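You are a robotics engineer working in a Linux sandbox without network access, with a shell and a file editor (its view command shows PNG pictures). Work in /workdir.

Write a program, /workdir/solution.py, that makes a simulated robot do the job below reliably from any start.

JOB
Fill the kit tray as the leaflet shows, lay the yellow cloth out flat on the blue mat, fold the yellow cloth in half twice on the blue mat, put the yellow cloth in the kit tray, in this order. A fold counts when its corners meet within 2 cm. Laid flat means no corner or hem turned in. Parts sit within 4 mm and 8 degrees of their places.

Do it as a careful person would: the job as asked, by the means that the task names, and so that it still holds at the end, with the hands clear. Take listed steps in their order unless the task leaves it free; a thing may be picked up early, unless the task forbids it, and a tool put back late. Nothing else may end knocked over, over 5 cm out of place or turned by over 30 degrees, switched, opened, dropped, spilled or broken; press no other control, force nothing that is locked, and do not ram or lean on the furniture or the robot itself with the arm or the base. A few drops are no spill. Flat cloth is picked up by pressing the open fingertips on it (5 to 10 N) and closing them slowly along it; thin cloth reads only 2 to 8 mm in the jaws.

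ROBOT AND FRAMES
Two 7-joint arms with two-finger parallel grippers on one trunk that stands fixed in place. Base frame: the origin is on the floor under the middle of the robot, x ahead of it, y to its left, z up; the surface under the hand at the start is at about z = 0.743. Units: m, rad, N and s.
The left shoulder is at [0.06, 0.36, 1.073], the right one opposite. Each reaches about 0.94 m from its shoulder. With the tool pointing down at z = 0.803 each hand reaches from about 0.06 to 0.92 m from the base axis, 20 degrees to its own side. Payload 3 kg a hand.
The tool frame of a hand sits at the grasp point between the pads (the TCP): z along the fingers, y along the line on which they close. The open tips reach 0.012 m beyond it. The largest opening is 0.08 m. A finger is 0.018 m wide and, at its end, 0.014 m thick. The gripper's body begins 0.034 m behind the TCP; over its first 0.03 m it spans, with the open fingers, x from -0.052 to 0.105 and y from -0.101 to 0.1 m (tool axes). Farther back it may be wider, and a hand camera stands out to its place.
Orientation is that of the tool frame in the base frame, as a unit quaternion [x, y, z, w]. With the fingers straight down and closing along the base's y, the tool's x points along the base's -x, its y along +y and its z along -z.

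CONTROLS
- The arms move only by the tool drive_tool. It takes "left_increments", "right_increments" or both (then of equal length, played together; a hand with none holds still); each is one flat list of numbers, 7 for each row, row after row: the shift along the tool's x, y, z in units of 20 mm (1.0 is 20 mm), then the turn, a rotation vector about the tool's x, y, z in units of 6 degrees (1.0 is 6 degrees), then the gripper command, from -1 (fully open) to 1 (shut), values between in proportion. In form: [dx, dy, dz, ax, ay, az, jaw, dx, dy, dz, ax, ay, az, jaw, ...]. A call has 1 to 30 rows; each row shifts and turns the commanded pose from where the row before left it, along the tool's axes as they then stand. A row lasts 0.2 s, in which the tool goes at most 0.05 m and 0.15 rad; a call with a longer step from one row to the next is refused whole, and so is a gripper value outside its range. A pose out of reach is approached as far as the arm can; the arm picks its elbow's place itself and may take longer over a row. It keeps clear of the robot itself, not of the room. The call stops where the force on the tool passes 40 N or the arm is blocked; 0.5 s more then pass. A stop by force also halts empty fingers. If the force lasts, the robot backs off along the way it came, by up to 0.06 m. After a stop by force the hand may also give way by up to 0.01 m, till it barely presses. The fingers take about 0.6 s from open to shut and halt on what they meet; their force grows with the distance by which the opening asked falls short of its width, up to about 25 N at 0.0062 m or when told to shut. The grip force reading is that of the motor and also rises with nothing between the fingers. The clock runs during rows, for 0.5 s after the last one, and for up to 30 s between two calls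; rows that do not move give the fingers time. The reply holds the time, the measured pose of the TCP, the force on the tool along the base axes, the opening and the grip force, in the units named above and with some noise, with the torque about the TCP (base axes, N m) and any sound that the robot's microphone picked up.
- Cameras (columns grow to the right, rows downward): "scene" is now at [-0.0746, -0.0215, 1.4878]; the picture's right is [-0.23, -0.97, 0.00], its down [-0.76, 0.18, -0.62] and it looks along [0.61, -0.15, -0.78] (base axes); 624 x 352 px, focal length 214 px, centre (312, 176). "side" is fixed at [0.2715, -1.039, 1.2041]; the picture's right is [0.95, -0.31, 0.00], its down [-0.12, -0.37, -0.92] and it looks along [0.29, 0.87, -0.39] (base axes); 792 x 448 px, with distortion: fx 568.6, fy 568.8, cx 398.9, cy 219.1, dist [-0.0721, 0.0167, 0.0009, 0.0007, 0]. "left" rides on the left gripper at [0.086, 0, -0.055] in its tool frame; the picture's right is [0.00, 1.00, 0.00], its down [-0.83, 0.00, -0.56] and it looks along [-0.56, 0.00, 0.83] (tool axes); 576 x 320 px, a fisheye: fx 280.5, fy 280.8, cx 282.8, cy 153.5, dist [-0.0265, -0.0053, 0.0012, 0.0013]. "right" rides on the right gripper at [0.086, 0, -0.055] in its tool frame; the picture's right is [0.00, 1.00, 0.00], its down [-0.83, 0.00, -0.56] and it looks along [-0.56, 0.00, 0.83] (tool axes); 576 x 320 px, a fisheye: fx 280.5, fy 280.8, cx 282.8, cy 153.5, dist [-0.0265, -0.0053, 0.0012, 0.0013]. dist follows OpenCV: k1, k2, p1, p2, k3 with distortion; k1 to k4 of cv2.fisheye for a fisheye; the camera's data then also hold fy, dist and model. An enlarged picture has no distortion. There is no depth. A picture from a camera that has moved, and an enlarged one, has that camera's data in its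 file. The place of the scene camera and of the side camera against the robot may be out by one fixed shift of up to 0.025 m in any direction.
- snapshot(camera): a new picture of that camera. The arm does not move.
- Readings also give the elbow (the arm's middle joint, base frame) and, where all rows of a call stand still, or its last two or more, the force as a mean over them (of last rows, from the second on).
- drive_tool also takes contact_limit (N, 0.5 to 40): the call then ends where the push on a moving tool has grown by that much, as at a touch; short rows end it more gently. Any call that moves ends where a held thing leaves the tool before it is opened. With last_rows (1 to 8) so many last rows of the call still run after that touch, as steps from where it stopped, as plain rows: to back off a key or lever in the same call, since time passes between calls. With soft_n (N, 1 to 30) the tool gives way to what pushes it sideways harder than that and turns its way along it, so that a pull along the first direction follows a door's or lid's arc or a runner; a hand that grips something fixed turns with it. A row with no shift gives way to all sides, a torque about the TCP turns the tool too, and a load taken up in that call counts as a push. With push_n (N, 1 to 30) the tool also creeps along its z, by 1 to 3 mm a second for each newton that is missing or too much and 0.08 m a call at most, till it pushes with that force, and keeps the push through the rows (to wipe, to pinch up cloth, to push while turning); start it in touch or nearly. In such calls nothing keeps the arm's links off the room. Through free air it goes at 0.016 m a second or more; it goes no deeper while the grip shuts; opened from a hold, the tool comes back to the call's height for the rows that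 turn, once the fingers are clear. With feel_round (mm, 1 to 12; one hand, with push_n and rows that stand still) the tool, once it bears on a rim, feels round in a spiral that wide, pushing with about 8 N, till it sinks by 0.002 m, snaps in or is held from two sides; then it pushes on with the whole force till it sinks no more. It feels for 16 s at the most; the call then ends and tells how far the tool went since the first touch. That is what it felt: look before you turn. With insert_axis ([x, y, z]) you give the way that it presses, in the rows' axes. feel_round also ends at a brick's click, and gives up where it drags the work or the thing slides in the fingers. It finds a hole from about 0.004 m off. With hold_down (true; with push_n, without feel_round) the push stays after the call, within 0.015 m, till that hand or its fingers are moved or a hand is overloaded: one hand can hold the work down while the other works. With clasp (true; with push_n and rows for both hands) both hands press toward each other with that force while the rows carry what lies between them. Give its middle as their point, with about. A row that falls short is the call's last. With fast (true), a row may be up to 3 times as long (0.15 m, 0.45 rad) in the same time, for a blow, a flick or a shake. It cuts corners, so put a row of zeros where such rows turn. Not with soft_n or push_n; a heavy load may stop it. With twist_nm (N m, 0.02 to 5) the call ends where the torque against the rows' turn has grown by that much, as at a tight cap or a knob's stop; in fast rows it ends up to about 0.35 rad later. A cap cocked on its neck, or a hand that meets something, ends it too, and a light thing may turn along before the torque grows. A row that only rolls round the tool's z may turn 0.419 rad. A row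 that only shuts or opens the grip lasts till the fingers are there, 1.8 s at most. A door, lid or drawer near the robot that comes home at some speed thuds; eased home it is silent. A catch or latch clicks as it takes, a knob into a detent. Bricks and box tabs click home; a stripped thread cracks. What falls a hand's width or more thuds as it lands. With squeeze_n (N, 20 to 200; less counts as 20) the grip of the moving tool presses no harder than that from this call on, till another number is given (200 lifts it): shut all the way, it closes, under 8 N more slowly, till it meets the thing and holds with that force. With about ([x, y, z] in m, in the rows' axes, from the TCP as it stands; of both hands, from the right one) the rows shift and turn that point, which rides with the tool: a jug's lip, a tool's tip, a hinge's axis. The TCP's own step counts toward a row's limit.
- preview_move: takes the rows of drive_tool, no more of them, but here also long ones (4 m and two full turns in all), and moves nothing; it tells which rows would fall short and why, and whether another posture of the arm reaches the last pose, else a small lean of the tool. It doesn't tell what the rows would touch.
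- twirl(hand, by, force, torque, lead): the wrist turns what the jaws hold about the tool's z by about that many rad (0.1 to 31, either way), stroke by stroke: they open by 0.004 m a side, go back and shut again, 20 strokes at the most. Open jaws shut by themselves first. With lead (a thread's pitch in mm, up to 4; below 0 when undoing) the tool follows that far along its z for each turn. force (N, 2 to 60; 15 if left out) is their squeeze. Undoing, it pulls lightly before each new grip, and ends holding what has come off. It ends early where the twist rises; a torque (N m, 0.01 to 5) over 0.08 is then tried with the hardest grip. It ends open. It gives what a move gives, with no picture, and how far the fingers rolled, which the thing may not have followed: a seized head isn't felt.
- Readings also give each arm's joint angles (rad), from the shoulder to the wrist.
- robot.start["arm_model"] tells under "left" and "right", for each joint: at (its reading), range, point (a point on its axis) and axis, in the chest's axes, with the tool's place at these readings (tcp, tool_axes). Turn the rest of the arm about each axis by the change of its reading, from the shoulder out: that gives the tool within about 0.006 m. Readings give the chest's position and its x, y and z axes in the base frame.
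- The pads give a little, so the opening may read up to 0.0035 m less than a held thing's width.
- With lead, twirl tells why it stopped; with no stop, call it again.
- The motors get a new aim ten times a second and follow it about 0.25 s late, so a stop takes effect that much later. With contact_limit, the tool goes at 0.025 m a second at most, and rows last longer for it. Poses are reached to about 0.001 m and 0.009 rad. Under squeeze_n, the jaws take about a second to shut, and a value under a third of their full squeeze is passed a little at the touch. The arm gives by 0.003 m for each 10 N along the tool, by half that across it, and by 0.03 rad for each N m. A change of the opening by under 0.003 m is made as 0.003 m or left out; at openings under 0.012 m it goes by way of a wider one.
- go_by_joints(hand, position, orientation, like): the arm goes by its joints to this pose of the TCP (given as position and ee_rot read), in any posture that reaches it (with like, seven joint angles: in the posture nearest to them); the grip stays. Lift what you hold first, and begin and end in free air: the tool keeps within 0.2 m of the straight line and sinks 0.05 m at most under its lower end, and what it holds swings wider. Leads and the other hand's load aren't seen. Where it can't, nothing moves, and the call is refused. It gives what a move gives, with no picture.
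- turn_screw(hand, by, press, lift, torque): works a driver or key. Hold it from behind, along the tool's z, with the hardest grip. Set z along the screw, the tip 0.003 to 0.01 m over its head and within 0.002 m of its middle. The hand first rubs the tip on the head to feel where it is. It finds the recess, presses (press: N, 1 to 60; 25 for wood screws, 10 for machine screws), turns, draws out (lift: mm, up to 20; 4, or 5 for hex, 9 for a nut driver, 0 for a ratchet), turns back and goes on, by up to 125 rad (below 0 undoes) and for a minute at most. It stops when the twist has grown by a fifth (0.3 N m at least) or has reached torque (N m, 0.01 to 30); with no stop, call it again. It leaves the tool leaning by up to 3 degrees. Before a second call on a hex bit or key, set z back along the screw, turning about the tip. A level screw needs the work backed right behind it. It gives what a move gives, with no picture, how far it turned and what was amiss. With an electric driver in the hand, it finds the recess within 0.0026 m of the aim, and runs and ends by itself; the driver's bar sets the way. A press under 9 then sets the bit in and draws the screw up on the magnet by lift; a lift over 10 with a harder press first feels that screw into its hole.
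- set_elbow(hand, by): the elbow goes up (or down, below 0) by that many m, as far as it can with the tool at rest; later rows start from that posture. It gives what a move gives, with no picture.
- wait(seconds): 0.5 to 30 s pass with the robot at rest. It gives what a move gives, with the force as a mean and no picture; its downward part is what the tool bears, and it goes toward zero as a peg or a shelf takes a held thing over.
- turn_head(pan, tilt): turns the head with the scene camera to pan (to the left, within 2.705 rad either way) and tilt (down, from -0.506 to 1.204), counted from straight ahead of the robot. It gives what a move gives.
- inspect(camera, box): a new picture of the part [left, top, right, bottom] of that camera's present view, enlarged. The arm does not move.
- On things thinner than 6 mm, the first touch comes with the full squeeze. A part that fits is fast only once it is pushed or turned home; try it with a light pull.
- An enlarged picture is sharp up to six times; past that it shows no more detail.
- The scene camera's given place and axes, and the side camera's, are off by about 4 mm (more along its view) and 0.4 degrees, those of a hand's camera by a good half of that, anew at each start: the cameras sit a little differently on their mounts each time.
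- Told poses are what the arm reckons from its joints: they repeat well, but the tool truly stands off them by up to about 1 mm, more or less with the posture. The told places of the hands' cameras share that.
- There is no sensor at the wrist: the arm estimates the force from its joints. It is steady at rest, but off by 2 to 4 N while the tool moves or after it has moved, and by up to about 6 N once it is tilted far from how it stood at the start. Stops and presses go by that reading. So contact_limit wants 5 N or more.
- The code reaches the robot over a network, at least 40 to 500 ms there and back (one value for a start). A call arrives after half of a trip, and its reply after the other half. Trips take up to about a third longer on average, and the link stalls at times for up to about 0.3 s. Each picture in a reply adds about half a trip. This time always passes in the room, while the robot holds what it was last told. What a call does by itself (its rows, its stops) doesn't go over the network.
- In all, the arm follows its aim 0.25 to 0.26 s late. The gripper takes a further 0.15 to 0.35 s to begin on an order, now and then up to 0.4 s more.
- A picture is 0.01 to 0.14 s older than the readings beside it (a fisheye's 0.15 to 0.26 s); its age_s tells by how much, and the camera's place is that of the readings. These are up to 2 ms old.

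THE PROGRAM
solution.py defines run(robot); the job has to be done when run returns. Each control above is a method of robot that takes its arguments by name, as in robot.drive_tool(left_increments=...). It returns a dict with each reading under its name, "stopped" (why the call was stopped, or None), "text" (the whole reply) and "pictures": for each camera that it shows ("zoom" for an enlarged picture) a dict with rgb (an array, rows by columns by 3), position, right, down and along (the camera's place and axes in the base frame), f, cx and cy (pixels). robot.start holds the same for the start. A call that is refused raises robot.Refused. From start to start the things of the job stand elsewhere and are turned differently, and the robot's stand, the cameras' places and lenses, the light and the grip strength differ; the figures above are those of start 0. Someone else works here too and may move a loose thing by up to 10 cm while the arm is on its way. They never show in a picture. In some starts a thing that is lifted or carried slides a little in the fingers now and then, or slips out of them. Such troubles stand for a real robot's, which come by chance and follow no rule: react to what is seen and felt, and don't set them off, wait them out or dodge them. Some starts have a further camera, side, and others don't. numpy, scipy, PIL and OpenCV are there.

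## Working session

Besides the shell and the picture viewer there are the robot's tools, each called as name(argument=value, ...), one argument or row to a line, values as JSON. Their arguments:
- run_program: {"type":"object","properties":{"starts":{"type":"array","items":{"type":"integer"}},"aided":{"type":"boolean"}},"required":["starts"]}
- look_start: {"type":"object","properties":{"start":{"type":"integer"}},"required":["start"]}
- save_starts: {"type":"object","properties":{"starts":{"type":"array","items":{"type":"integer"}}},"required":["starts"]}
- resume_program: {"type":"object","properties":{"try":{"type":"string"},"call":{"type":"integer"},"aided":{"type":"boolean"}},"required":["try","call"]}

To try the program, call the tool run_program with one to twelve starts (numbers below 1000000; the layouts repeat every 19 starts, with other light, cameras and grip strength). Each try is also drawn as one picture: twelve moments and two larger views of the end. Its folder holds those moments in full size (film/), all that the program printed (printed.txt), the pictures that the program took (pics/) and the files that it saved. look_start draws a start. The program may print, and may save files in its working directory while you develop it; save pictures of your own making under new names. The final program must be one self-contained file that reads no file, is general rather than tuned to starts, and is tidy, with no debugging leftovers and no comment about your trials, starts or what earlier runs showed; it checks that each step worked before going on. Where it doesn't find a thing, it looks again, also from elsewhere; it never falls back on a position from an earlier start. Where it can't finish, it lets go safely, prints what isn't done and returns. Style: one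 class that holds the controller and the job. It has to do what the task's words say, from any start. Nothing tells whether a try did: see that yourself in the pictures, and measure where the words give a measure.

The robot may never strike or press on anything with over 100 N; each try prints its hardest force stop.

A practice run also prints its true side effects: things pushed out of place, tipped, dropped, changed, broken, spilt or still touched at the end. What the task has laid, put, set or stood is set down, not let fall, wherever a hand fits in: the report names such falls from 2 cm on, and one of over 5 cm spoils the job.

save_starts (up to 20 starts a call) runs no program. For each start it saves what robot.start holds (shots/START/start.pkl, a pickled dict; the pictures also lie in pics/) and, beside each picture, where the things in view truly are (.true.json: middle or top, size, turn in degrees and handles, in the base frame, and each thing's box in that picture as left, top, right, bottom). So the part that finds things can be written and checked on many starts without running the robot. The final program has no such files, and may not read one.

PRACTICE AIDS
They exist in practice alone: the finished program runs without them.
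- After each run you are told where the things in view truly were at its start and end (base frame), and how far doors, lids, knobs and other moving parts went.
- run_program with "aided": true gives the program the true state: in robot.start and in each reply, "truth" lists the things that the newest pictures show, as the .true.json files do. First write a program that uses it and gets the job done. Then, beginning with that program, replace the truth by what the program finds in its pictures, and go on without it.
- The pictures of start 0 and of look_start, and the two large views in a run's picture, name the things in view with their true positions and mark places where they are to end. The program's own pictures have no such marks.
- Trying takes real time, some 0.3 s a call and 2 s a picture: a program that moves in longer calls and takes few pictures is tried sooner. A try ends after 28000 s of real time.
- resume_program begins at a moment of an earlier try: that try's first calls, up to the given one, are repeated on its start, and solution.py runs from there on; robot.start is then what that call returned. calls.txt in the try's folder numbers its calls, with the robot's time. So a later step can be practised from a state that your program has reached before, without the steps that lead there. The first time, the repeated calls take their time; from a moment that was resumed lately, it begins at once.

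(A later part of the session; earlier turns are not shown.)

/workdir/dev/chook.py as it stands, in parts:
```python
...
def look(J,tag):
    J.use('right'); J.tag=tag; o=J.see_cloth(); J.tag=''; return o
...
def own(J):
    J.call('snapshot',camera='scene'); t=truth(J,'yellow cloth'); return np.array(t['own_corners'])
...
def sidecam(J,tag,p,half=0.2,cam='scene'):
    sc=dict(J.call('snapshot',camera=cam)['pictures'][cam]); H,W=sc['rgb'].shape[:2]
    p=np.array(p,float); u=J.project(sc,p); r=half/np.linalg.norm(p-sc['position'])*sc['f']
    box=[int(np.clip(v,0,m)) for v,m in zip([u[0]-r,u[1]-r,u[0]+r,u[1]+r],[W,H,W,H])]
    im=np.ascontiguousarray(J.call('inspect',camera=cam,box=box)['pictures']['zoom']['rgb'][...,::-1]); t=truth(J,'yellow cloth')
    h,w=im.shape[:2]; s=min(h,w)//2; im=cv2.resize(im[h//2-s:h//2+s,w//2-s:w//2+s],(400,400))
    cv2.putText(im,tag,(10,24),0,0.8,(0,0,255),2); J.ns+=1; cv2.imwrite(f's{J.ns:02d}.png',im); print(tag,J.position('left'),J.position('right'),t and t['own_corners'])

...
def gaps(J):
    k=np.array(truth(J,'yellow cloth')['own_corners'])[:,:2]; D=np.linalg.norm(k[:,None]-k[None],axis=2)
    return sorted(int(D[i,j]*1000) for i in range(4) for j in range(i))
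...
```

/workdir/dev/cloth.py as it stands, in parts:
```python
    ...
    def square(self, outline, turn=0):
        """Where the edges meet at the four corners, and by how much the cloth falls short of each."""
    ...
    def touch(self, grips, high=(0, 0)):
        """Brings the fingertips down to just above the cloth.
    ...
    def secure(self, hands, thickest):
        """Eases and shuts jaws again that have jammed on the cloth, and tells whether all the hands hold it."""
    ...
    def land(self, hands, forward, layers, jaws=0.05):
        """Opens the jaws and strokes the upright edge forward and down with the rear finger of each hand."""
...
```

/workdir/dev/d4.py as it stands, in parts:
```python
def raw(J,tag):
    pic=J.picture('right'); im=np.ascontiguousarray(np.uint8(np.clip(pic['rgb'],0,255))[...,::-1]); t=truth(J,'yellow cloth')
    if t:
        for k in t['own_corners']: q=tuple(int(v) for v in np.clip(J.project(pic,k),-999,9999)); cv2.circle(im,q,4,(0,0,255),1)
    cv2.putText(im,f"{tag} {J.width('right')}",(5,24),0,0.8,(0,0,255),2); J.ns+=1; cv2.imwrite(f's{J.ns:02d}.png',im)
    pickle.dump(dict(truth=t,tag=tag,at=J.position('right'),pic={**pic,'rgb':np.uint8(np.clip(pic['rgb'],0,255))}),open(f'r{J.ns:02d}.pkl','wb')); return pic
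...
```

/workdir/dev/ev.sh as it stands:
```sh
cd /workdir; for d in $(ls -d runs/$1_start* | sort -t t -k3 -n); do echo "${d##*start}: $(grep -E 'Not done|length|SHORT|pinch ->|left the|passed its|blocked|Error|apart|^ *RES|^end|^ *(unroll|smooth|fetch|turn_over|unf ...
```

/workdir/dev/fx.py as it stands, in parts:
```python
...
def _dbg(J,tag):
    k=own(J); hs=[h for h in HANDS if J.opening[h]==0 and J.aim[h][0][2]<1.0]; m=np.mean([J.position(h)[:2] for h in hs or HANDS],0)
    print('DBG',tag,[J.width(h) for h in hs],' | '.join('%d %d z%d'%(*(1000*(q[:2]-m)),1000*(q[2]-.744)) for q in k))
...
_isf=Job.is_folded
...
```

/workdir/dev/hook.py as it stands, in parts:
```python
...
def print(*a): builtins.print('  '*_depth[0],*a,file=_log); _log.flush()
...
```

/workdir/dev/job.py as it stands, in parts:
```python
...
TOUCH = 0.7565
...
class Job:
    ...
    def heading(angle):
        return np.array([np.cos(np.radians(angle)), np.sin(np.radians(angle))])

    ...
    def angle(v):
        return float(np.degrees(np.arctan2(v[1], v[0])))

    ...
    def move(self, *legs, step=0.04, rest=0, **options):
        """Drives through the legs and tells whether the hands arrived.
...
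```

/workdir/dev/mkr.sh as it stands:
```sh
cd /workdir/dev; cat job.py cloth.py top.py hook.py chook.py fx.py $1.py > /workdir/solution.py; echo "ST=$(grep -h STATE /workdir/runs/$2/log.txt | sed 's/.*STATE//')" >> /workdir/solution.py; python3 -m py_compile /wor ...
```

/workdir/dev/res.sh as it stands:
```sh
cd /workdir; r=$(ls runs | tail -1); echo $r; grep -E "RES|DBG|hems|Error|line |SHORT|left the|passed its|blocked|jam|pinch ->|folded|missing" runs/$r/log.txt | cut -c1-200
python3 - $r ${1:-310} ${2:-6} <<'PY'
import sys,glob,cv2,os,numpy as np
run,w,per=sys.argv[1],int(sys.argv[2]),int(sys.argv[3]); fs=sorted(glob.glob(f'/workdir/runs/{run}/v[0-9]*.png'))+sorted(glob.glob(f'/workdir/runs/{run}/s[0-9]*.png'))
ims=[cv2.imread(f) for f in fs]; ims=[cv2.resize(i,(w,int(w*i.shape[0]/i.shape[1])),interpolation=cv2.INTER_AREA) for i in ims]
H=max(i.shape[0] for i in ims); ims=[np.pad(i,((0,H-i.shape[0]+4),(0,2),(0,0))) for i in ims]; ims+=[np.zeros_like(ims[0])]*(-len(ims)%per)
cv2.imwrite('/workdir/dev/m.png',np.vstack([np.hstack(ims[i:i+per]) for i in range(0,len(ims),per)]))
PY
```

resume_program(
  try="077_start32",
  call=239,
  aided=true,
)

```text
start 32: the program ran to its end; ended at 564 s after 48 calls; force stops 0; side effects: none; picture: runs/102_start32/film.png
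truly, at the start (base frame, m): green service fuse middle [0.515, 0.286, 0.765], turned -145.0 degrees; red service fuse middle [0.492, 0.34, 0.765], turned 35.0 degrees; blue service fuse middle [0.385, 0.276, 0.765], turned 121.0 degrees; yellow service fuse middle [0.453, 0.168, 0.765], turned 53.0 degrees; purple tape roll middle [0.441, 0.429, 0.749], turned -129.0 degrees; yellow cloth middle [0.649, 0.293, 0.757], its own corners [[0.666, 0.39, 0.741], [0.646, 0.3, 0.741], [0.603, 0.157, 0.741], [0.578, 0.321, 0.742]], 26% lying open; blue mat top [0.56, -0.07, 0.743], turned -90.0 degrees; kit tray top [0.49, -0.415, 0.744], turned -90.0 degrees; service kit leaflet middle [0.933, -0.275, 0.873], turned -84.0 degrees; kit tray middle [0.53, -0.415, 0.76], turned -90.0 degrees
truly, at the end (base frame, m): green service fuse middle [0.639, -0.328, 0.769], turned -118.0 degrees; red service fuse middle [0.639, -0.361, 0.769], turned 64.0 degrees; blue service fuse middle [0.64, -0.396, 0.769], turned 129.0 degrees; yellow service fuse middle [0.639, -0.429, 0.769], turned 70.0 degrees; purple tape roll middle [0.639, -0.486, 0.771], turned -102.0 degrees; yellow cloth middle [0.545, -0.072, 0.746], its own corners [[0.385, -0.053, 0.744], [0.385, -0.052, 0.744], [0.64, -0.201, 0.744], [0.639, -0.203, 0.745]], 50% lying open; blue mat top [0.56, -0.07, 0.743], turned -90.0 degrees; kit tray top [0.49, -0.415, 0.744], turned -90.0 degrees
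```

```bash
cd /workdir; sh dev/res.sh 330 5; grep "~" runs/102*/log.txt | cut -c1-150
```

```text
102_start32
 DBG lifted [0.0036] -55 -37 z8 | -56 -31 z9 | 182 -188 z0 | 179 -190 z2
 RES b 381 -49 z0 | 383 -47 z0 | 634 -202 z0 | 631 -204 z2
 DBG lifted [0.0038] -240 61 z0 | -238 64 z0 | 15 -54 z6 | -9 -67 z7
 RES c 385 -53 z0 | 385 -52 z0 | 640 -201 z0 | 639 -203 z1
 ~ 6 {'push_n': 7}  r[0.4385, -0.0065, 0.7561] F[-1.0, -2.7, 6.3] w0.0518
 ~ 8 {'push_n': 7}  r[0.4458, -0.0097, 0.7561] F[-1.5, -0.1, 8.2] w0.0338
 ~ 10 {'push_n': 7}  r[0.4493, -0.0117, 0.7561] F[-1.9, 0.1, 5.9] w0.0264
 ~ 12 {'push_n': 7}  r[0.4536, -0.0137, 0.7562] F[-1.6, -0.7, 8.2] w0.0163
 ~ 14 {'push_n': 7}  r[0.4616, -0.0191, 0.7568] F[-1.7, 0.6, 8.4] w0.0036
 ~ 20 {'push_n': 5}  r[0.4126, 0.0089, 0.7578] F[-0.9, 0.0, 2.8] w0.0499
 ~ 28 {'push_n': 7}  r[0.6504, -0.1296, 0.7557] F[-3.1, -0.8, 8.3] w0.0677
 ~ 30 {'push_n': 7}  r[0.6447, -0.1244, 0.7558] F[-0.6, -1.9, 8.3] w0.0494
 ~ 32 {'push_n': 7}  r[0.6382, -0.1199, 0.7558] F[0.9, -1.4, 6.8] w0.0358
 ~ 34 {'push_n': 7}  r[0.6306, -0.117, 0.7562] F[0.2, -0.3, 6.4] w0.0199
 ~ 36 {'push_n': 7}  r[0.6228, -0.1133, 0.7563] F[1.8, -1.1, 6.4] w0.0046
 ~ 42 {'push_n': 5}  r[0.671, -0.1417, 0.7565] F[-0.1, 1.1, 3.8] w0.0504
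```

View /workdir/dev/m.png

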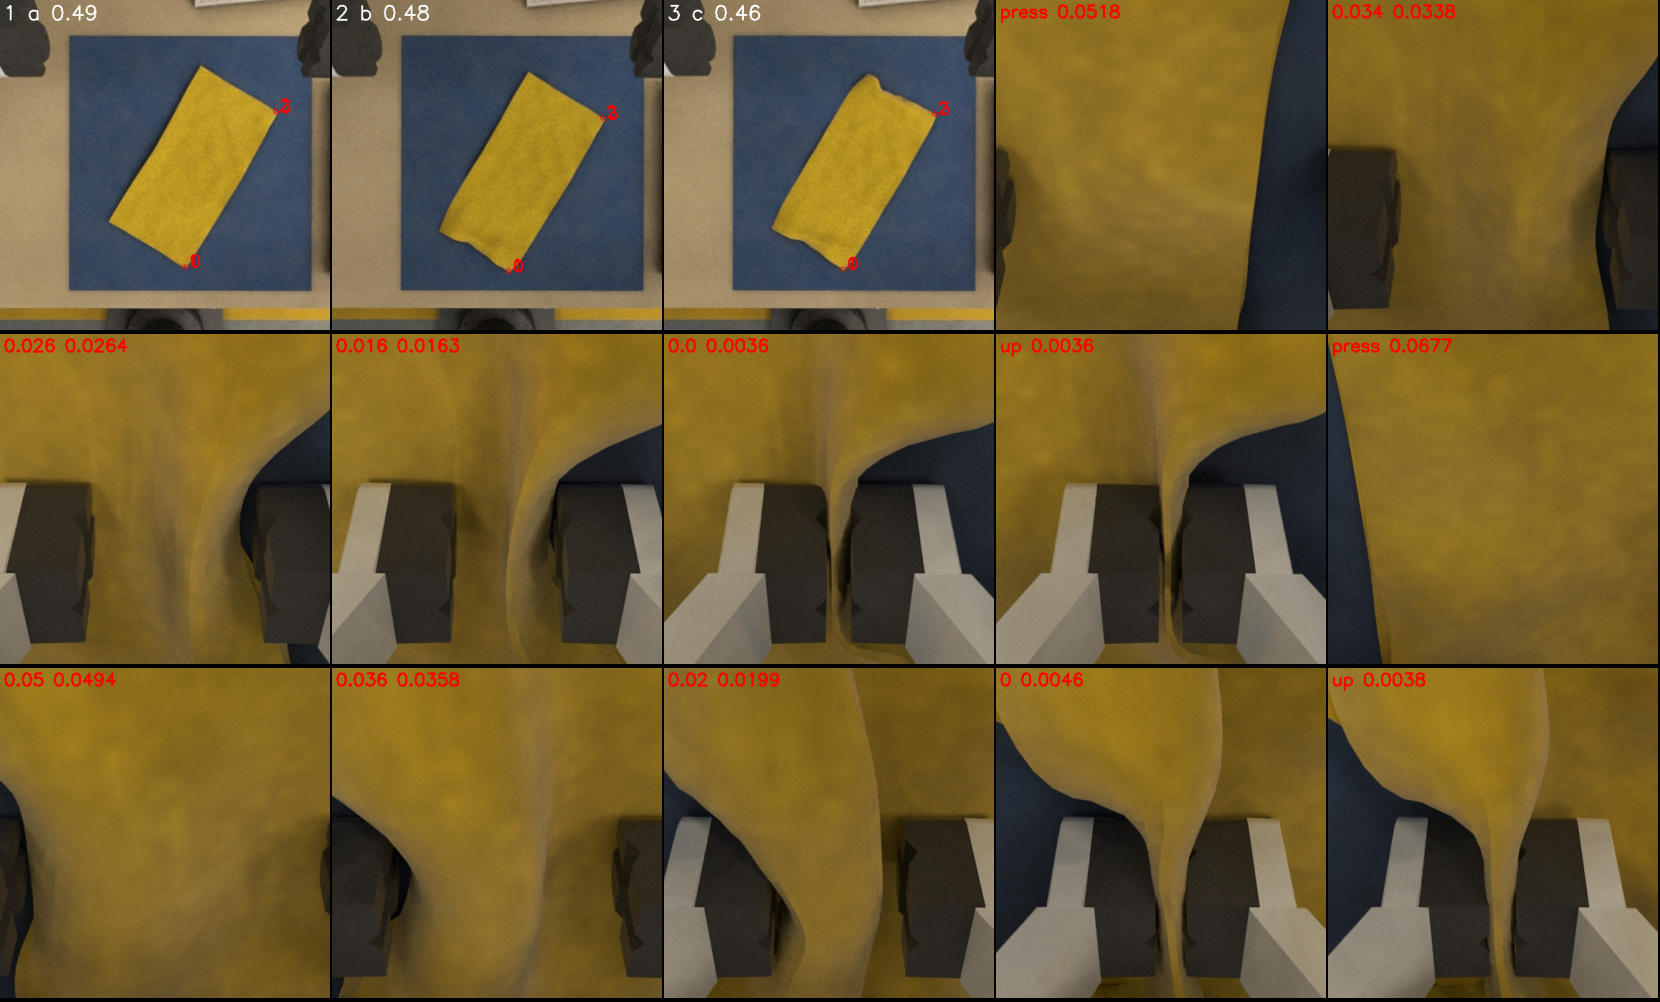

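```bash
cd /workdir; cat >> dev/z.py <<'EOF'
ARC=((0.09,0.08),(0.25,0.24),(0.5,0.38),(0.8,0.25),(0.96,0.07),(1,0.01))
def bite2(J,grips,inward,force=7,tilt=1.2):
    jaws=grips['right'][2]
    if not J.touch({h:(s-inward*jaws/2,y,jaws) for h,(s,y,_) in grips.items()},tilt*inward): return False
    leg=lambda rows,w,j:{**{h:dict(at=[*s-w/2*inward,J.aim[h][0][2]],jaws=j) for h,(s,_,_) in grips.items()},'rows':rows}
    n=int((jaws-0.013)/0.0033); st=(jaws-0.013)/n
    J.move(leg(5,jaws,jaws),leg(1,jaws,jaws-st),leg(n-1,0.013+st,0.013),leg(1,0.013,0.013),leg(1,0.013,0),leg(2,0.004,0),rest=4,push_n=force)
    return True
def flip2(J,o,turn,hem=0.032,inset=0.5,force=7):
    nr,fr,fl,nl=J.square(o,turn)[0]; a=J.angle(fl+nl-fr-nr); d=-J.heading(a); mid=nl+inset*(fl-nl); E=nr+inset*(fr-nr)
    bite2(J,{'right':(mid+0.039*d,a-90,0.048)},d,force); raw(J,'shut'); _dbg(J,'shut')
    R=lambda p,z,**k:{'right':dict(at=[*p,TOUCH+z],**k)}
    J.secure(['right'],0.0055); here=J.aim['right'][0][:2]
    T=E-hem*d; Lg=np.linalg.norm(T-here); arc=[R(here+s*(T-here),0.006+z*Lg,roll=0) for s,z in ARC]
    J.move(*arc[:3],step=0.02,rest=1); _dbg(J,'top'); raw(J,'top')
    J.move(*arc[3:4],step=0.02,rest=1); _dbg(J,'over'); raw(J,'over')
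    J.move(*arc[4:],step=0.02,rest=1); _dbg(J,'down'); raw(J,'down')
    J.land(['right'],d,3); sidecam(J,'free',[*E-0.075*d,0.75],0.14); o=look(J,'f2'); _isf(J,o,2); print('RES f2',gaps(J)); rel(J,'f2',E,d)
    return o
def rel(J,tag,E,d):
    k=own(J); n=J.heading(J.angle(d)+90); print('RES',tag,' | '.join('%d %d z%d'%(1000*(q[:2]-E)@d,1000*(q[:2]-E)@n,1000*(q[2]-.744)) for q in k))
EOF
cp dev/z.py dev/d4.py; echo "def dev(J): restore(J,ST); flip2(J,look(J,'a'),60)" >> dev/d4.py; sh dev/mkr.sh d4 048_start32
```

```text
(no output)
```

resume_program(
  try="077_start32",
  call=239,
  aided=true,
)

```text
start 32: the program ran to its end; ended at 539 s after 27 calls; force stops 0; side effects: none; picture: runs/103_start32/film.png
truly, at the start (base frame, m): green service fuse middle [0.515, 0.286, 0.765], turned -145.0 degrees; red service fuse middle [0.492, 0.34, 0.765], turned 35.0 degrees; blue service fuse middle [0.385, 0.276, 0.765], turned 121.0 degrees; yellow service fuse middle [0.453, 0.168, 0.765], turned 53.0 degrees; purple tape roll middle [0.441, 0.429, 0.749], turned -129.0 degrees; yellow cloth middle [0.649, 0.293, 0.757], its own corners [[0.666, 0.39, 0.741], [0.646, 0.3, 0.741], [0.603, 0.157, 0.741], [0.578, 0.321, 0.742]], 26% lying open; blue mat top [0.56, -0.07, 0.743], turned -90.0 degrees; kit tray top [0.49, -0.415, 0.744], turned -90.0 degrees; service kit leaflet middle [0.933, -0.275, 0.873], turned -84.0 degrees; kit tray middle [0.53, -0.415, 0.76], turned -90.0 degrees
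truly, at the end (base frame, m): green service fuse middle [0.639, -0.328, 0.769], turned -118.0 degrees; red service fuse middle [0.639, -0.361, 0.769], turned 64.0 degrees; blue service fuse middle [0.64, -0.396, 0.769], turned 129.0 degrees; yellow service fuse middle [0.639, -0.429, 0.769], turned 70.0 degrees; purple tape roll middle [0.639, -0.486, 0.771], turned -102.0 degrees; yellow cloth middle [0.624, -0.113, 0.747], its own corners [[0.662, -0.211, 0.747], [0.647, -0.211, 0.744], [0.648, -0.201, 0.744], [0.645, -0.203, 0.744]], 27% lying open; blue mat top [0.56, -0.07, 0.743], turned -90.0 degrees; kit tray top [0.49, -0.415, 0.744], turned -90.0 degrees
```

```bash
cd /workdir; sh dev/res.sh 400 4
```

```text
103_start32
 DBG shut [0.0036] -54 -36 z4 | -54 -29 z7 | 179 -186 z0 | 175 -186 z3
 DBG top [0.0036] -53 -41 z83 | -52 -39 z84 | 82 -128 z0 | 78 -128 z3
 DBG over [0.0036] -52 -43 z58 | -52 -39 z60 | 23 -94 z0 | 19 -94 z3
 DBG down [0.0038] -49 -51 z13 | -52 -39 z17 | -13 -71 z0 | -16 -72 z3
 folded 2 0.1533 0.155 0.95 [ 2.  7. 13.  1.] [153. 154. 148. 147.]
 RES f2 [3, 8, 10, 15, 17, 18]
 RES f2 15 -63 z3 | 2 -71 z0 | -1 -62 z0 | -3 -65 z0
```

View /workdir/dev/m.png

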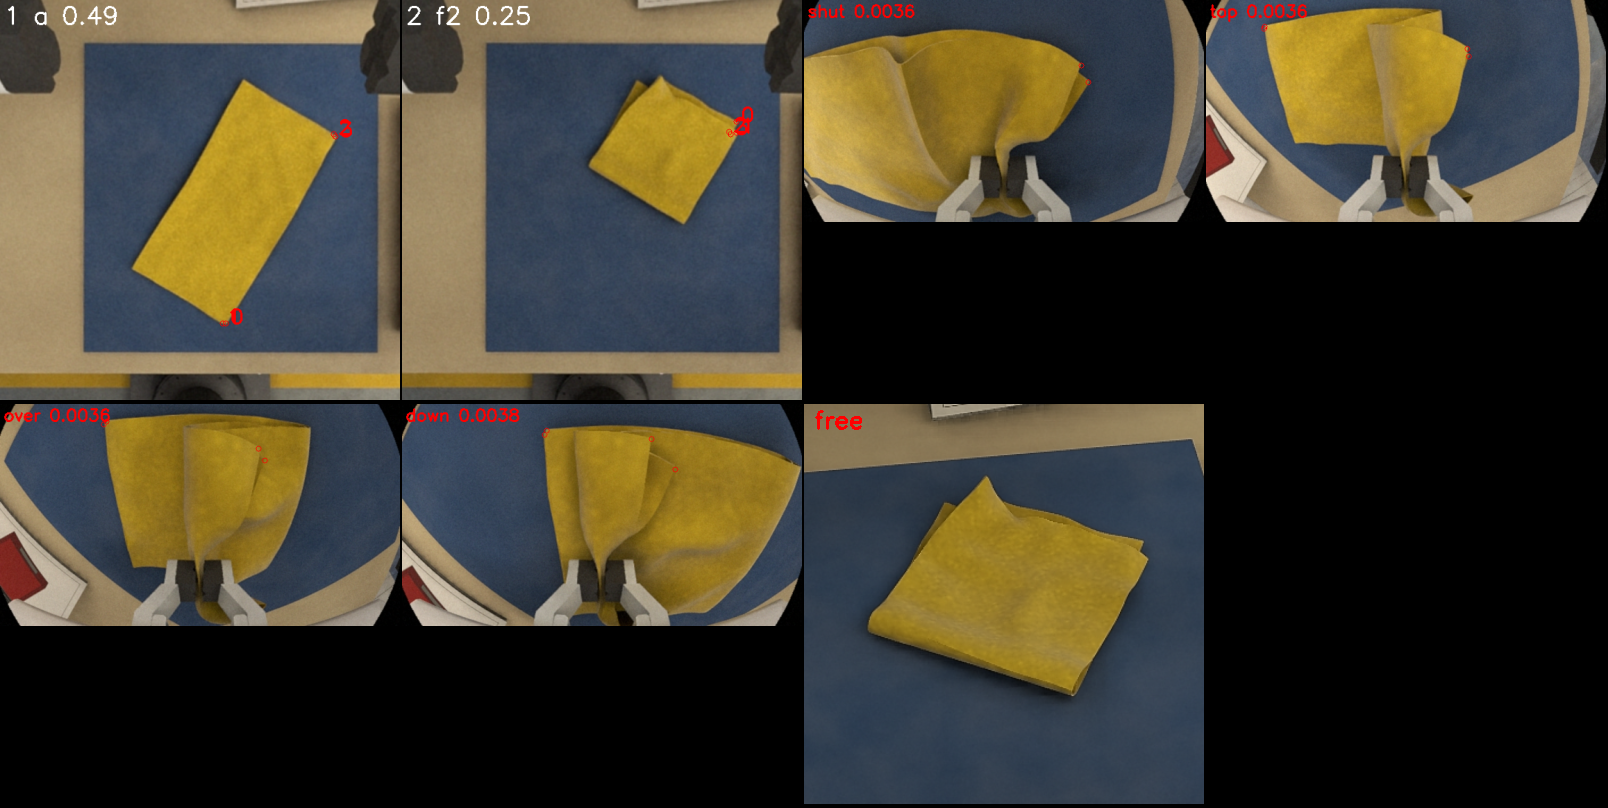

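```bash
cd /workdir; sh dev/ev.sh 096 | sed -E 's/ +/ /g' | cut -c1-900; grep -hE "SHORT|passed its|blocked" -B2 runs/096_start{38,42,43,44}/log.txt | cut -c1-330 | head -90
```

```text
38: start t 245 c 137 unfold p L0.318 p A262-310F p A181-199T turn_over3 p A232-247F turn_over0 p SHORT SHORT SHORT SHORT turn_over0 p SHORT SHORT SHORT SHORT unfold p L0.284 p L0.248 p L0.293 p L0.333 p A278-325F p A182-198T turn_over2 SHORT pF[0.0504, 0.0516] turn_over2 SHORT pF[0.0504, 0.0516] turn_over2 SHORT pF[0.0504, 0.0538] unfold p L0.280 p L0.324 p A264-309T unfold p L0.327 p A259-296T unfold p L0.300 p L0.343 p A274-302T p A194-224T Not done: lay out, fold and stow the cloth; check the tray (time). 
39: start t 352 c 182 unfold p L0.270 p L0.301 p L0.336 p A270-303T p A174-199T turn_over3 p A238-246F smooth-1 smooth1 turn_over3 FORCE p A230-245F unroll1 smooth-1 smooth1 flat 0.97 289 406 t 749 c 338 p SHORT f1 T [7, 12] c 358 f2 F [138] c 381 f1 F [9, 90] c 381 unfold p L0.292 p L0.301 p L0.247 p L0.283 p L0.252 unfold p L0.303 p L0.262 p L0.237 p L0.266 p L0.252 Not done: lay out, fold and stow the cloth; check the tray (time). 
40: start t 289 c 141 unfold p L0.368 p A303-35F p LOST A186-226T unfold p L0.205 p L0.260 p L0.324 p A270-286T p A193-213T turn_over3 p A240-248F unroll3 flat 0.98 284 405 t 682 c 285 p f1 T [12, 32] c 301 unfold p L0.364 p A297-343T p A215-230T turn_over3 p A239-247F smooth-1 smooth1 flat 0.99 290 409 t 943 c 382 p f1 T [13, 14] c 398 f2 F [104] c 421 f1 F [41, 49] c 421 Not done: lay out, fold and stow the cloth; check the tray (time). 
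41: start t 347 c 171 unfold p L0.238 p L0.255 p L0.228 p L0.307 p A252-302F p A194-230F turn_over3 p A241-247F smooth-1 smooth1 flat 0.99 290 410 t 669 c 296 p SHORT f1 T [1, 3] c 316 f2 T [17] c 336 p f3 F [10] c 353 done t 810 
42: start t 243 c 137 unfold p L0.250 p L0.322 p A265-299T p A195-214T FORCE unfold p L0.307 pF[0.0] p L0.283 p L0.311 p A240-275T p A166-188T turn_over3 p A198-213F turn_over0 SHORT pF[0.0499, 0.0509] turn_over0 p SHORT SHORT SHORT SHORT SHORT SHORT unfold p L0.288 p L0.286 p L0.300 p A245-260T p SHORT SHORT SHORT unfold p L0.303 p L0.261 p L0.244 p L0.284 p L0.229 Not done: lay out, fold and stow the cloth; check the tray (time). 
43: LOST LOST start t 337 c 179 unfold p L0.239 p L0.322 p A270-308T p A143-165T turn_over0 SHORT pF[0.0502, 0.0536] turn_over0 SHORT pF[0.0502, 0.0515] turn_over0 SHORT pF[0.0502, 0.0538] unfold p L0.281 p L0.336 p A274-299T p A180-196T turn_over3 p A236-243T unroll3 smooth-1 smooth1 flat 0.97 270 397 t 764 c 351 p f1 T [12, 21] c 367 f2 F [101] c 390 f1 F [33, 39] c 390 unfold p L0.241 p L0.270 p L0.252 p L0.221 p L0.226 Not done: lay out, fold and stow the cloth; check the tray (time). 
44: start t 285 c 166 unfold p L0.362 p A284-313T p A212-233T turn_over3 FORCE p A240-249F turn_over0 SHORT pF[0.0502, 0.0531] turn_over0 SHORT pF[0.0513, 0.051] SHORT unfold p L0.324 FORCE p A264-314F unfold p L0.330 p A265-304T unfold p L0.285 FORCE p L0.217 p L0.279 LOST p L0.244 p L0.315 LOST p A254-259T p SHORT unfold p L0.273 pF[0.0] p L0.283 p L0.304 FORCE p A239-251T p A24-24F Not done: lay out, fold and stow the cloth; check the tray (time). 
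45: LOST start t 230 c 125 unfold p L0.216 p L0.282 p L0.341 p A279-325T p A182-206T turn_over3 p A235-249F flat 0.97 286 400 t 464 c 222 p SHORT f1 T [3, 7] c 238 f2 F [80] c 258 f1 F [7, 28] c 258 unfold p L0.333 p A274-305T p SHORT unfold p L0.286 p L0.255 p L0.313 p A264-301T unfold p L0.304 p L0.274 p L0.306 p A257-300T Not done: lay out, fold and stow the cloth; check the tray (time). 
46: start t 238 c 134 unfold p L0.260 p L0.289 p L0.204 p L0.318 p A254-304F unfold p L0.333 p A270-319F p A158-179T unfold p L0.312 p A272-303T p A182-198T turn_over3 p A240-247F smooth-1 smooth1 turn_over3 p A246-25F unroll3 smooth-1 smooth1 turn_over3 p A235-247F unroll2 smooth-1 smooth1 flat 0.99 276 391 t 894 c 414 p f1 T [4, 20] c 430 f2 F [67] c 450 f1 F [12, 23] c 450 f2 F [209] c 470 f1 F [53, 112] c 470 Not done: lay out, fold and stow the cloth; check the tray (time). 
47: Not done: fill the tray; lay out, fold and stow the cloth; check the tray (the blue part could not be put in its place). 
48: start t 271 c 151 unfold p L0.332 p A256-298T p A187-203T turn_over3 p A231-246F unroll2 turn_over3 p A237-25F smooth-1 smooth1 flat 0.98 290 413 t 531 c 261 p f1 T [13, 13] c 277 unfold p L0.258 p L0.253 p L0.303 p A237-281T p A174-203T turn_over3 FORCE p A241-249F smooth-1 smooth1 flat 0.98 287 405 t 878 c 406 p f1 T [17, 25] c 422 f2 F [172] c 442 f1 F [38, 54] c 442 Not done: lay out, fold and stow the cloth; check the tray (time). 
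49: LOST LOST start t 363 c 209 unfold p L0.343 p A285-322T p A199-222T unfold p L0.355 p A278-307T p A163-184T turn_over3 p A228-243F smooth-1 flat 0.98 286 407 t 644 c 323 p f1 T [12, 18] c 339 f2 F [172] c 359 f1 F [40, 47] c 359 unfold p L0.297 p L0.324 p A280-327F p A196-214T turn_over3 p A230-238T unroll1 turn_over3 p A235-243T unroll1 turn_over3 FORCE p A242-25F unroll3 smooth-1 smooth1 turn_over3 p A244-25F unfold p L0.339 p A275-310T p A203-216T Not done: lay out, fold and stow the cloth; check the tray (time). 
   pinch -> True [0.0084, 0.0022]
   jam [0.0084, 0.0022]
   SHORT {left:{at:(0.6647,-0.001095,1.046),yaw:-90,roll:0},right:{at:(0.6647,-0.2368,1.046),yaw:-90,roll:0}} [0.4787, -0.208, 0.809] [0.7128, -0.2235, 0.8235]
  turn_over -> False
 ~ 206 {'contact_limit': 12}  l[0.4791, -0.2084, 0.775] F[0.3, -0.1, 0.4] w0.0019 r[0.7134, -0.2239, 0.7756] F[0.6, -0.1, 1.7] w0.0022
 SHORT {left:{at:(0.4787,-0.208,0.85)},right:{at:(0.7128,-0.2235,0.85)}} [0.4789, -0.2083, 0.8065] [0.7129, -0.2238, 0.8254]
 SHORT {left:{at:[0.4093, -0.2037, 0.8644],pitch:0},right:{at:[0.7825, -0.2284, 0.8756],pitch:0}} [0.4786, -0.2088, 0.8225] [0.7132, -0.2241, 0.8294]
 SHORT {left:{at:[0.4786, -0.1688, 0.8325]}} [0.4788, -0.2074, 0.8227] [0.7132, -0.2241, 0.8293]
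--
   pinch -> True [0.0055, 0.0022]
   jam [0.0055, 0.0022]
   SHORT {left:{at:(0.6647,-0.00108,1.046),yaw:-90,roll:0},right:{at:(0.6647,-0.2368,1.046),yaw:-90,roll:0}} [0.4746, -0.1904, 0.8098] [0.7059, -0.2324, 0.8251]
  turn_over -> False
 ~ 227 {'contact_limit': 12}  l[0.475, -0.1907, 0.7748] F[0.0, -0.9, -0.1] w0.0026 r[0.7063, -0.2322, 0.7749] F[0.1, -0.4, 1.0] w0.0022
 SHORT {left:{at:(0.4746,-0.1904,0.85)},right:{at:(0.7059,-0.2324,0.85)}} [0.4745, -0.1899, 0.8063] [0.7056, -0.232, 0.8246]
 SHORT {left:{at:[0.4058, -0.1774, 0.8646],pitch:0},right:{at:[0.7743, -0.2445, 0.8754],pitch:0}} [0.4739, -0.1902, 0.8227] [0.7066, -0.2322, 0.8304]
 SHORT {left:{at:[0.4739, -0.1502, 0.8327]}} [0.4747, -0.1876, 0.8241] [0.7066, -0.2321, 0.8305]
--
 hems {0: np.float64(0.259), 2: np.float64(0.268)}
 turn_over arr(496, 2) 2 t=684 c=317
   SHORT {left:{at:(0.5061,-0.03761,0.759),yaw:6.453,pitch:0,roll:-1.2,jaws:0.052},right:{at:(0.7429,-0.01083,0.759),yaw:6.453,pitch:0,roll:-1.2,jaws:0.052},step:0.004} [0.4761, -0.0215, 0.8961] [0.7735, -0.0072, 0.8867]
--
 hems {0: np.float64(0.259), 2: np.float64(0.268)}
 turn_over arr(495, 2) 2 t=696 c=323
   SHORT {left:{at:(0.5053,-0.03757,0.759),yaw:6.351,pitch:0,roll:-1.2,jaws:0.052},right:{at:(0.7421,-0.01122,0.759),yaw:6.351,pitch:0,roll:-1.2,jaws:0.052},step:0.004} [0.4726, -0.0252, 0.8947] [0.7722, -0.0069, 0.8865]
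--
 hems {0: np.float64(0.259), 2: np.float64(0.268)}
 turn_over arr(496, 2) 2 t=708 c=329
   SHORT {left:{at:(0.5066,-0.03731,0.759),yaw:6.31,pitch:0,roll:-1.2,jaws:0.052},right:{at:(0.7415,-0.01134,0.759),yaw:6.31,pitch:0,roll:-1.2,jaws:0.052},step:0.004} [0.4762, -0.0223, 0.8959] [0.7731, -0.0105, 0.8875]
--
   ~ 185 {'contact_limit': 5} stopped in row 6 (left hand): the force on the tool changed by as much as w l[0.6653, 0.0087, 1.0475] F[-0.3, -4.0, -0.1] w0.0019 r[0.6662, -0.2054, 1.0471] F[1.3, 2.3, -0.7] w0.0026
   apart 0.19507765120587242 0.21410226528460646 True
   ~ 189 {'push_n': 5} stopped in row 6 (left hand): the force on the tool passed its limit at 40  l[0.7631, 0.0041, 0.755] F[-0.8, -0.6, 1.2] w0.0496 r[0.7634, -0.198, 0.7581] F[-1.6, -2.3, 3.0] w0.0502
--
 hems {3: np.float64(0.223), 0: np.float64(0.266), 2: np.float64(0.25)}
 turn_over arr(515, 2) 0 t=624 c=290
   SHORT {left:{at:(0.4964,-0.2162,0.759),yaw:-4.388,pitch:0,roll:1.2,jaws:0.052},right:{at:(0.7146,-0.2329,0.759),yaw:-4.388,pitch:0,roll:1.2,jaws:0.052},step:0.004} [0.479, -0.2152, 0.833] [0.7144, -0.2336, 0.7977]
--
   pinch -> True [0.0022, 0.008]
   jam [0.0022, 0.008]
   SHORT {left:{at:(0.6658,-0.00808,1.046),yaw:-90,roll:0},right:{at:(0.6658,-0.2277,1.046),yaw:-90,roll:0}} [0.4974, -0.192, 0.832] [0.717, -0.2093, 0.8632]
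  turn_over -> False
 ~ 307 {'contact_limit': 12}  l[0.4971, -0.1921, 0.7744] F[-1.4, -0.7, 0.4] w0.0022 r[0.7171, -0.2096, 0.7747] F[0.2, -2.8, -0.1] w0.0019
 SHORT {left:{at:(0.4974,-0.192,0.85)},right:{at:(0.717,-0.2093,0.85)}} [0.4969, -0.1918, 0.8143] [0.7166, -0.2101, 0.8246]
 SHORT {left:{at:[0.4272, -0.186, 0.8667],pitch:0},right:{at:[0.7863, -0.2159, 0.8733],pitch:0}} [0.497, -0.1916, 0.8211] [0.7165, -0.2101, 0.8302]
 SHORT {left:{at:[0.497, -0.1516, 0.8311]}} [0.497, -0.1908, 0.8219] [0.7166, -0.21, 0.83]
 SHORT {left:{at:[0.4296, -0.1726, 0.8644],pitch:0},right:{at:[0.7839, -0.2683, 0.8756],pitch:0}} [0.497, -0.1906, 0.8252] [0.717, -0.2496, 0.8395]
 SHORT {left:{at:[0.497, -0.1506, 0.8352]}} [0.497, -0.1907, 0.8253] [0.717, -0.2497, 0.8396]
--
   jam [0.0067]
   pinch -> True [0.0019]
   SHORT {left:{at:(0.6658,-0.02281,1.046),yaw:-90,roll:0},right:{at:(0.6658,-0.173,1.046),yaw:90,roll:0}} [0.5119, 0.0673, 0.81] [0.6522, 0.016, 0.8426]
  unfold -> False
 ~ 382 {'contact_limit': 12}  l[0.5117, 0.067, 0.7748] F[-1.0, -0.2, 0.4] w0.0022 r[0.652, 0.0162, 0.7748] F[0.2, -2.2, -1.0] w0.0019
 SHORT {left:{at:(0.5119,0.0673,0.85)},right:{at:(0.6522,0.016,0.85)}} [0.5119, 0.0669, 0.8104] [0.6517, 0.0157, 0.8247]
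 SHORT {left:{at:[0.4465, 0.0909, 0.8633],pitch:0},right:{at:[0.7171, -0.0083, 0.8767],pitch:0}} [0.5118, 0.0671, 0.8144] [0.6518, 0.0165, 0.8301]
--
 hems {0: np.float64(0.278), 2: np.float64(0.265)}
 turn_over arr(499, 2) 0 t=487 c=238
   SHORT {left:{at:(0.5128,-0.2433,0.759),yaw:4.9,pitch:0,roll:1.2,jaws:0.052},right:{at:(0.7507,-0.2229,0.759),yaw:4.9,pitch:0,roll:1.2,jaws:0.052},step:0.004} [0.4801, -0.2208, 0.8913] [0.7805, -0.2194, 0.8862]
--
 hems {0: np.float64(0.278), 2: np.float64(0.265)}
 turn_over arr(498, 2) 0 t=503 c=244
   SHORT {left:{at:(0.5136,-0.2433,0.759),yaw:4.838,pitch:0,roll:1.2,jaws:0.052},right:{at:(0.7496,-0.2233,0.759),yaw:4.838,pitch:0,roll:1.2,jaws:0.052},step:0.004} [0.4811, -0.2214, 0.8908] [0.781, -0.2205, 0.886]
--
 hems {0: np.float64(0.278), 2: np.float64(0.263)}
 turn_over arr(499, 2) 0 t=518 c=250
   SHORT {left:{at:(0.5141,-0.2428,0.759),yaw:4.952,pitch:0,roll:1.2,jaws:0.052},right:{at:(0.7518,-0.2222,0.759),yaw:4.952,pitch:0,roll:1.2,jaws:0.052},step:0.004} [0.4829, -0.1757, 0.9117] [0.7678, -0.2111, 0.9051]
--
 hems {3: np.float64(0.291), 0: np.float64(0.284)}
 turn_over arr(557, 2) 3 t=401 c=216
   ~ 218 {'push_n': 8} stopped in row 10 (right hand): the force on the tool passed its limit at 4 l[0.5348, 0.0432, 0.7568] F[0.2, 1.8, -0.5] w0.0148 r[0.5223, -0.197, 0.7567] F[0.4, -0.5, -0.1] w0.0093
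--
 hems {3: np.float64(0.275), 0: np.float64(0.278), 2: np.float64(0.254)}
 turn_over arr(550, 2) 0 t=445 c=234
   SHORT {left:{at:(0.4808,-0.21,0.759),yaw:2.938,pitch:0,roll:1.2,jaws:0.052},right:{at:(0.711,-0.1982,0.759),yaw:2.938,pitch:0,roll:1.2,jaws:0.052},step:0.004} [0.4752, -0.21, 0.8083] [0.7089, -0.1996, 0.7954]
--
 hems {3: np.float64(0.274), 0: np.float64(0.278), 2: np.float64(0.255)}
 turn_over arr(551, 2) 0 t=463 c=244
   SHORT {left:{at:(0.4802,-0.2098,0.759),yaw:2.881,pitch:0,roll:1.2,jaws:0.052},right:{at:(0.7101,-0.1982,0.759),yaw:2.881,pitch:0,roll:1.2,jaws:0.052},step:0.004} [0.4714, -0.2102, 0.82] [0.7097, -0.1997, 0.7974]
   pinch -> False [0.0513, 0.051]
  turn_over -> False
 SHORT {left:{at:(0.4012,-0.2125,0.9),jaws:0.04}} [0.4019, -0.2126, 0.8878] [0.7789, -0.1956, 0.8695]
--
   VIEW 9 tu0 c=264 area 0.444 (0.46, [149, 104, 231, 193, 90, 334], 0.779) j3 0.126 0.572
   length 0.3242593196213904
   ~ 266 {'push_n': 9} stopped in row 10 (right hand): the force on the tool passed its limit at 4 r[0.4658, 0.136, 0.7556] F[-1.7, 0.3, -1.2] w0.0064
--
   VIEW 15 un c=329 area 0.293 (0.31, [224, 64, 234, 66, 13, 283], 0.781) j3 0.236 0.578
   length 0.2854025059975341
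```

```bash
cd /workdir; cat dev/sheet.py; cat > dev/views.py <<'EOF'
import sys,glob,cv2,numpy as np
w,per=int(sys.argv[1]),int(sys.argv[2]); rows=[]
for a in sys.argv[3:]:
    run,_,rng=a.partition(':'); fs=sorted(glob.glob(f'/workdir/runs/{run}/v[0-9]*.png'),key=lambda f:int(f.split('/v')[-1][:-4]))
    if rng: lo,hi=map(int,rng.split('-')); fs=fs[lo-1:hi]
    ims=[cv2.resize(cv2.imread(f),(w,w),interpolation=cv2.INTER_AREA) for f in fs]
    if ims: cv2.putText(ims[0],run.split('start')[1],(3,w-5),0,0.7,(0,0,255),2)
    ims+=[np.zeros((w,w,3),np.uint8)]*(-len(ims)%per); rows+=[np.hstack(ims[i:i+per]) for i in range(0,len(ims),per)]
cv2.imwrite('/workdir/dev/m.png',np.vstack(rows))
EOF
python3 dev/views.py 160 12 096_start38 096_start42 096_start43 096_start44
```

```text
import sys,glob,cv2,numpy as np,re
run=sys.argv[1]; w=int(sys.argv[2]); sel=sys.argv[3] if len(sys.argv)>3 else ':'; per=int(sys.argv[4]) if len(sys.argv)>4 else 1
only=sys.argv[5].split(',') if len(sys.argv)>5 else None
rows=[]
for d in sorted(glob.glob(f'/workdir/runs/{run}_start*'),key=lambda d:int(d.split('start')[-1])):
    if only and d.split('start')[-1] not in only: continue
    fs=sorted(glob.glob(d+'/v*.png'))
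    fs=eval(f'fs[{sel}]') if ':' in sel else [fs[int(i)] for i in sel.split(',') if -len(fs)<=int(i)<len(fs)]
    ims=[cv2.resize(cv2.imread(f),(w,w),interpolation=cv2.INTER_AREA) for f in fs] or [np.zeros((w,w,3),np.uint8)]
    cv2.putText(ims[0],d.split('start')[-1],(3,w-6),0,0.6,(255,0,255),2); rows.append(np.hstack(ims))
W=max(r.shape[1] for r in rows); rows=[np.pad(r,((0,2),(0,W-r.shape[1]+4),(0,0))) for r in rows]
rows+=[np.zeros_like(rows[0])]*(-len(rows)%per)
cv2.imwrite('/workdir/dev/m.png',np.vstack([np.hstack(rows[i:i+per]) for i in range(0,len(rows),per)]))
```

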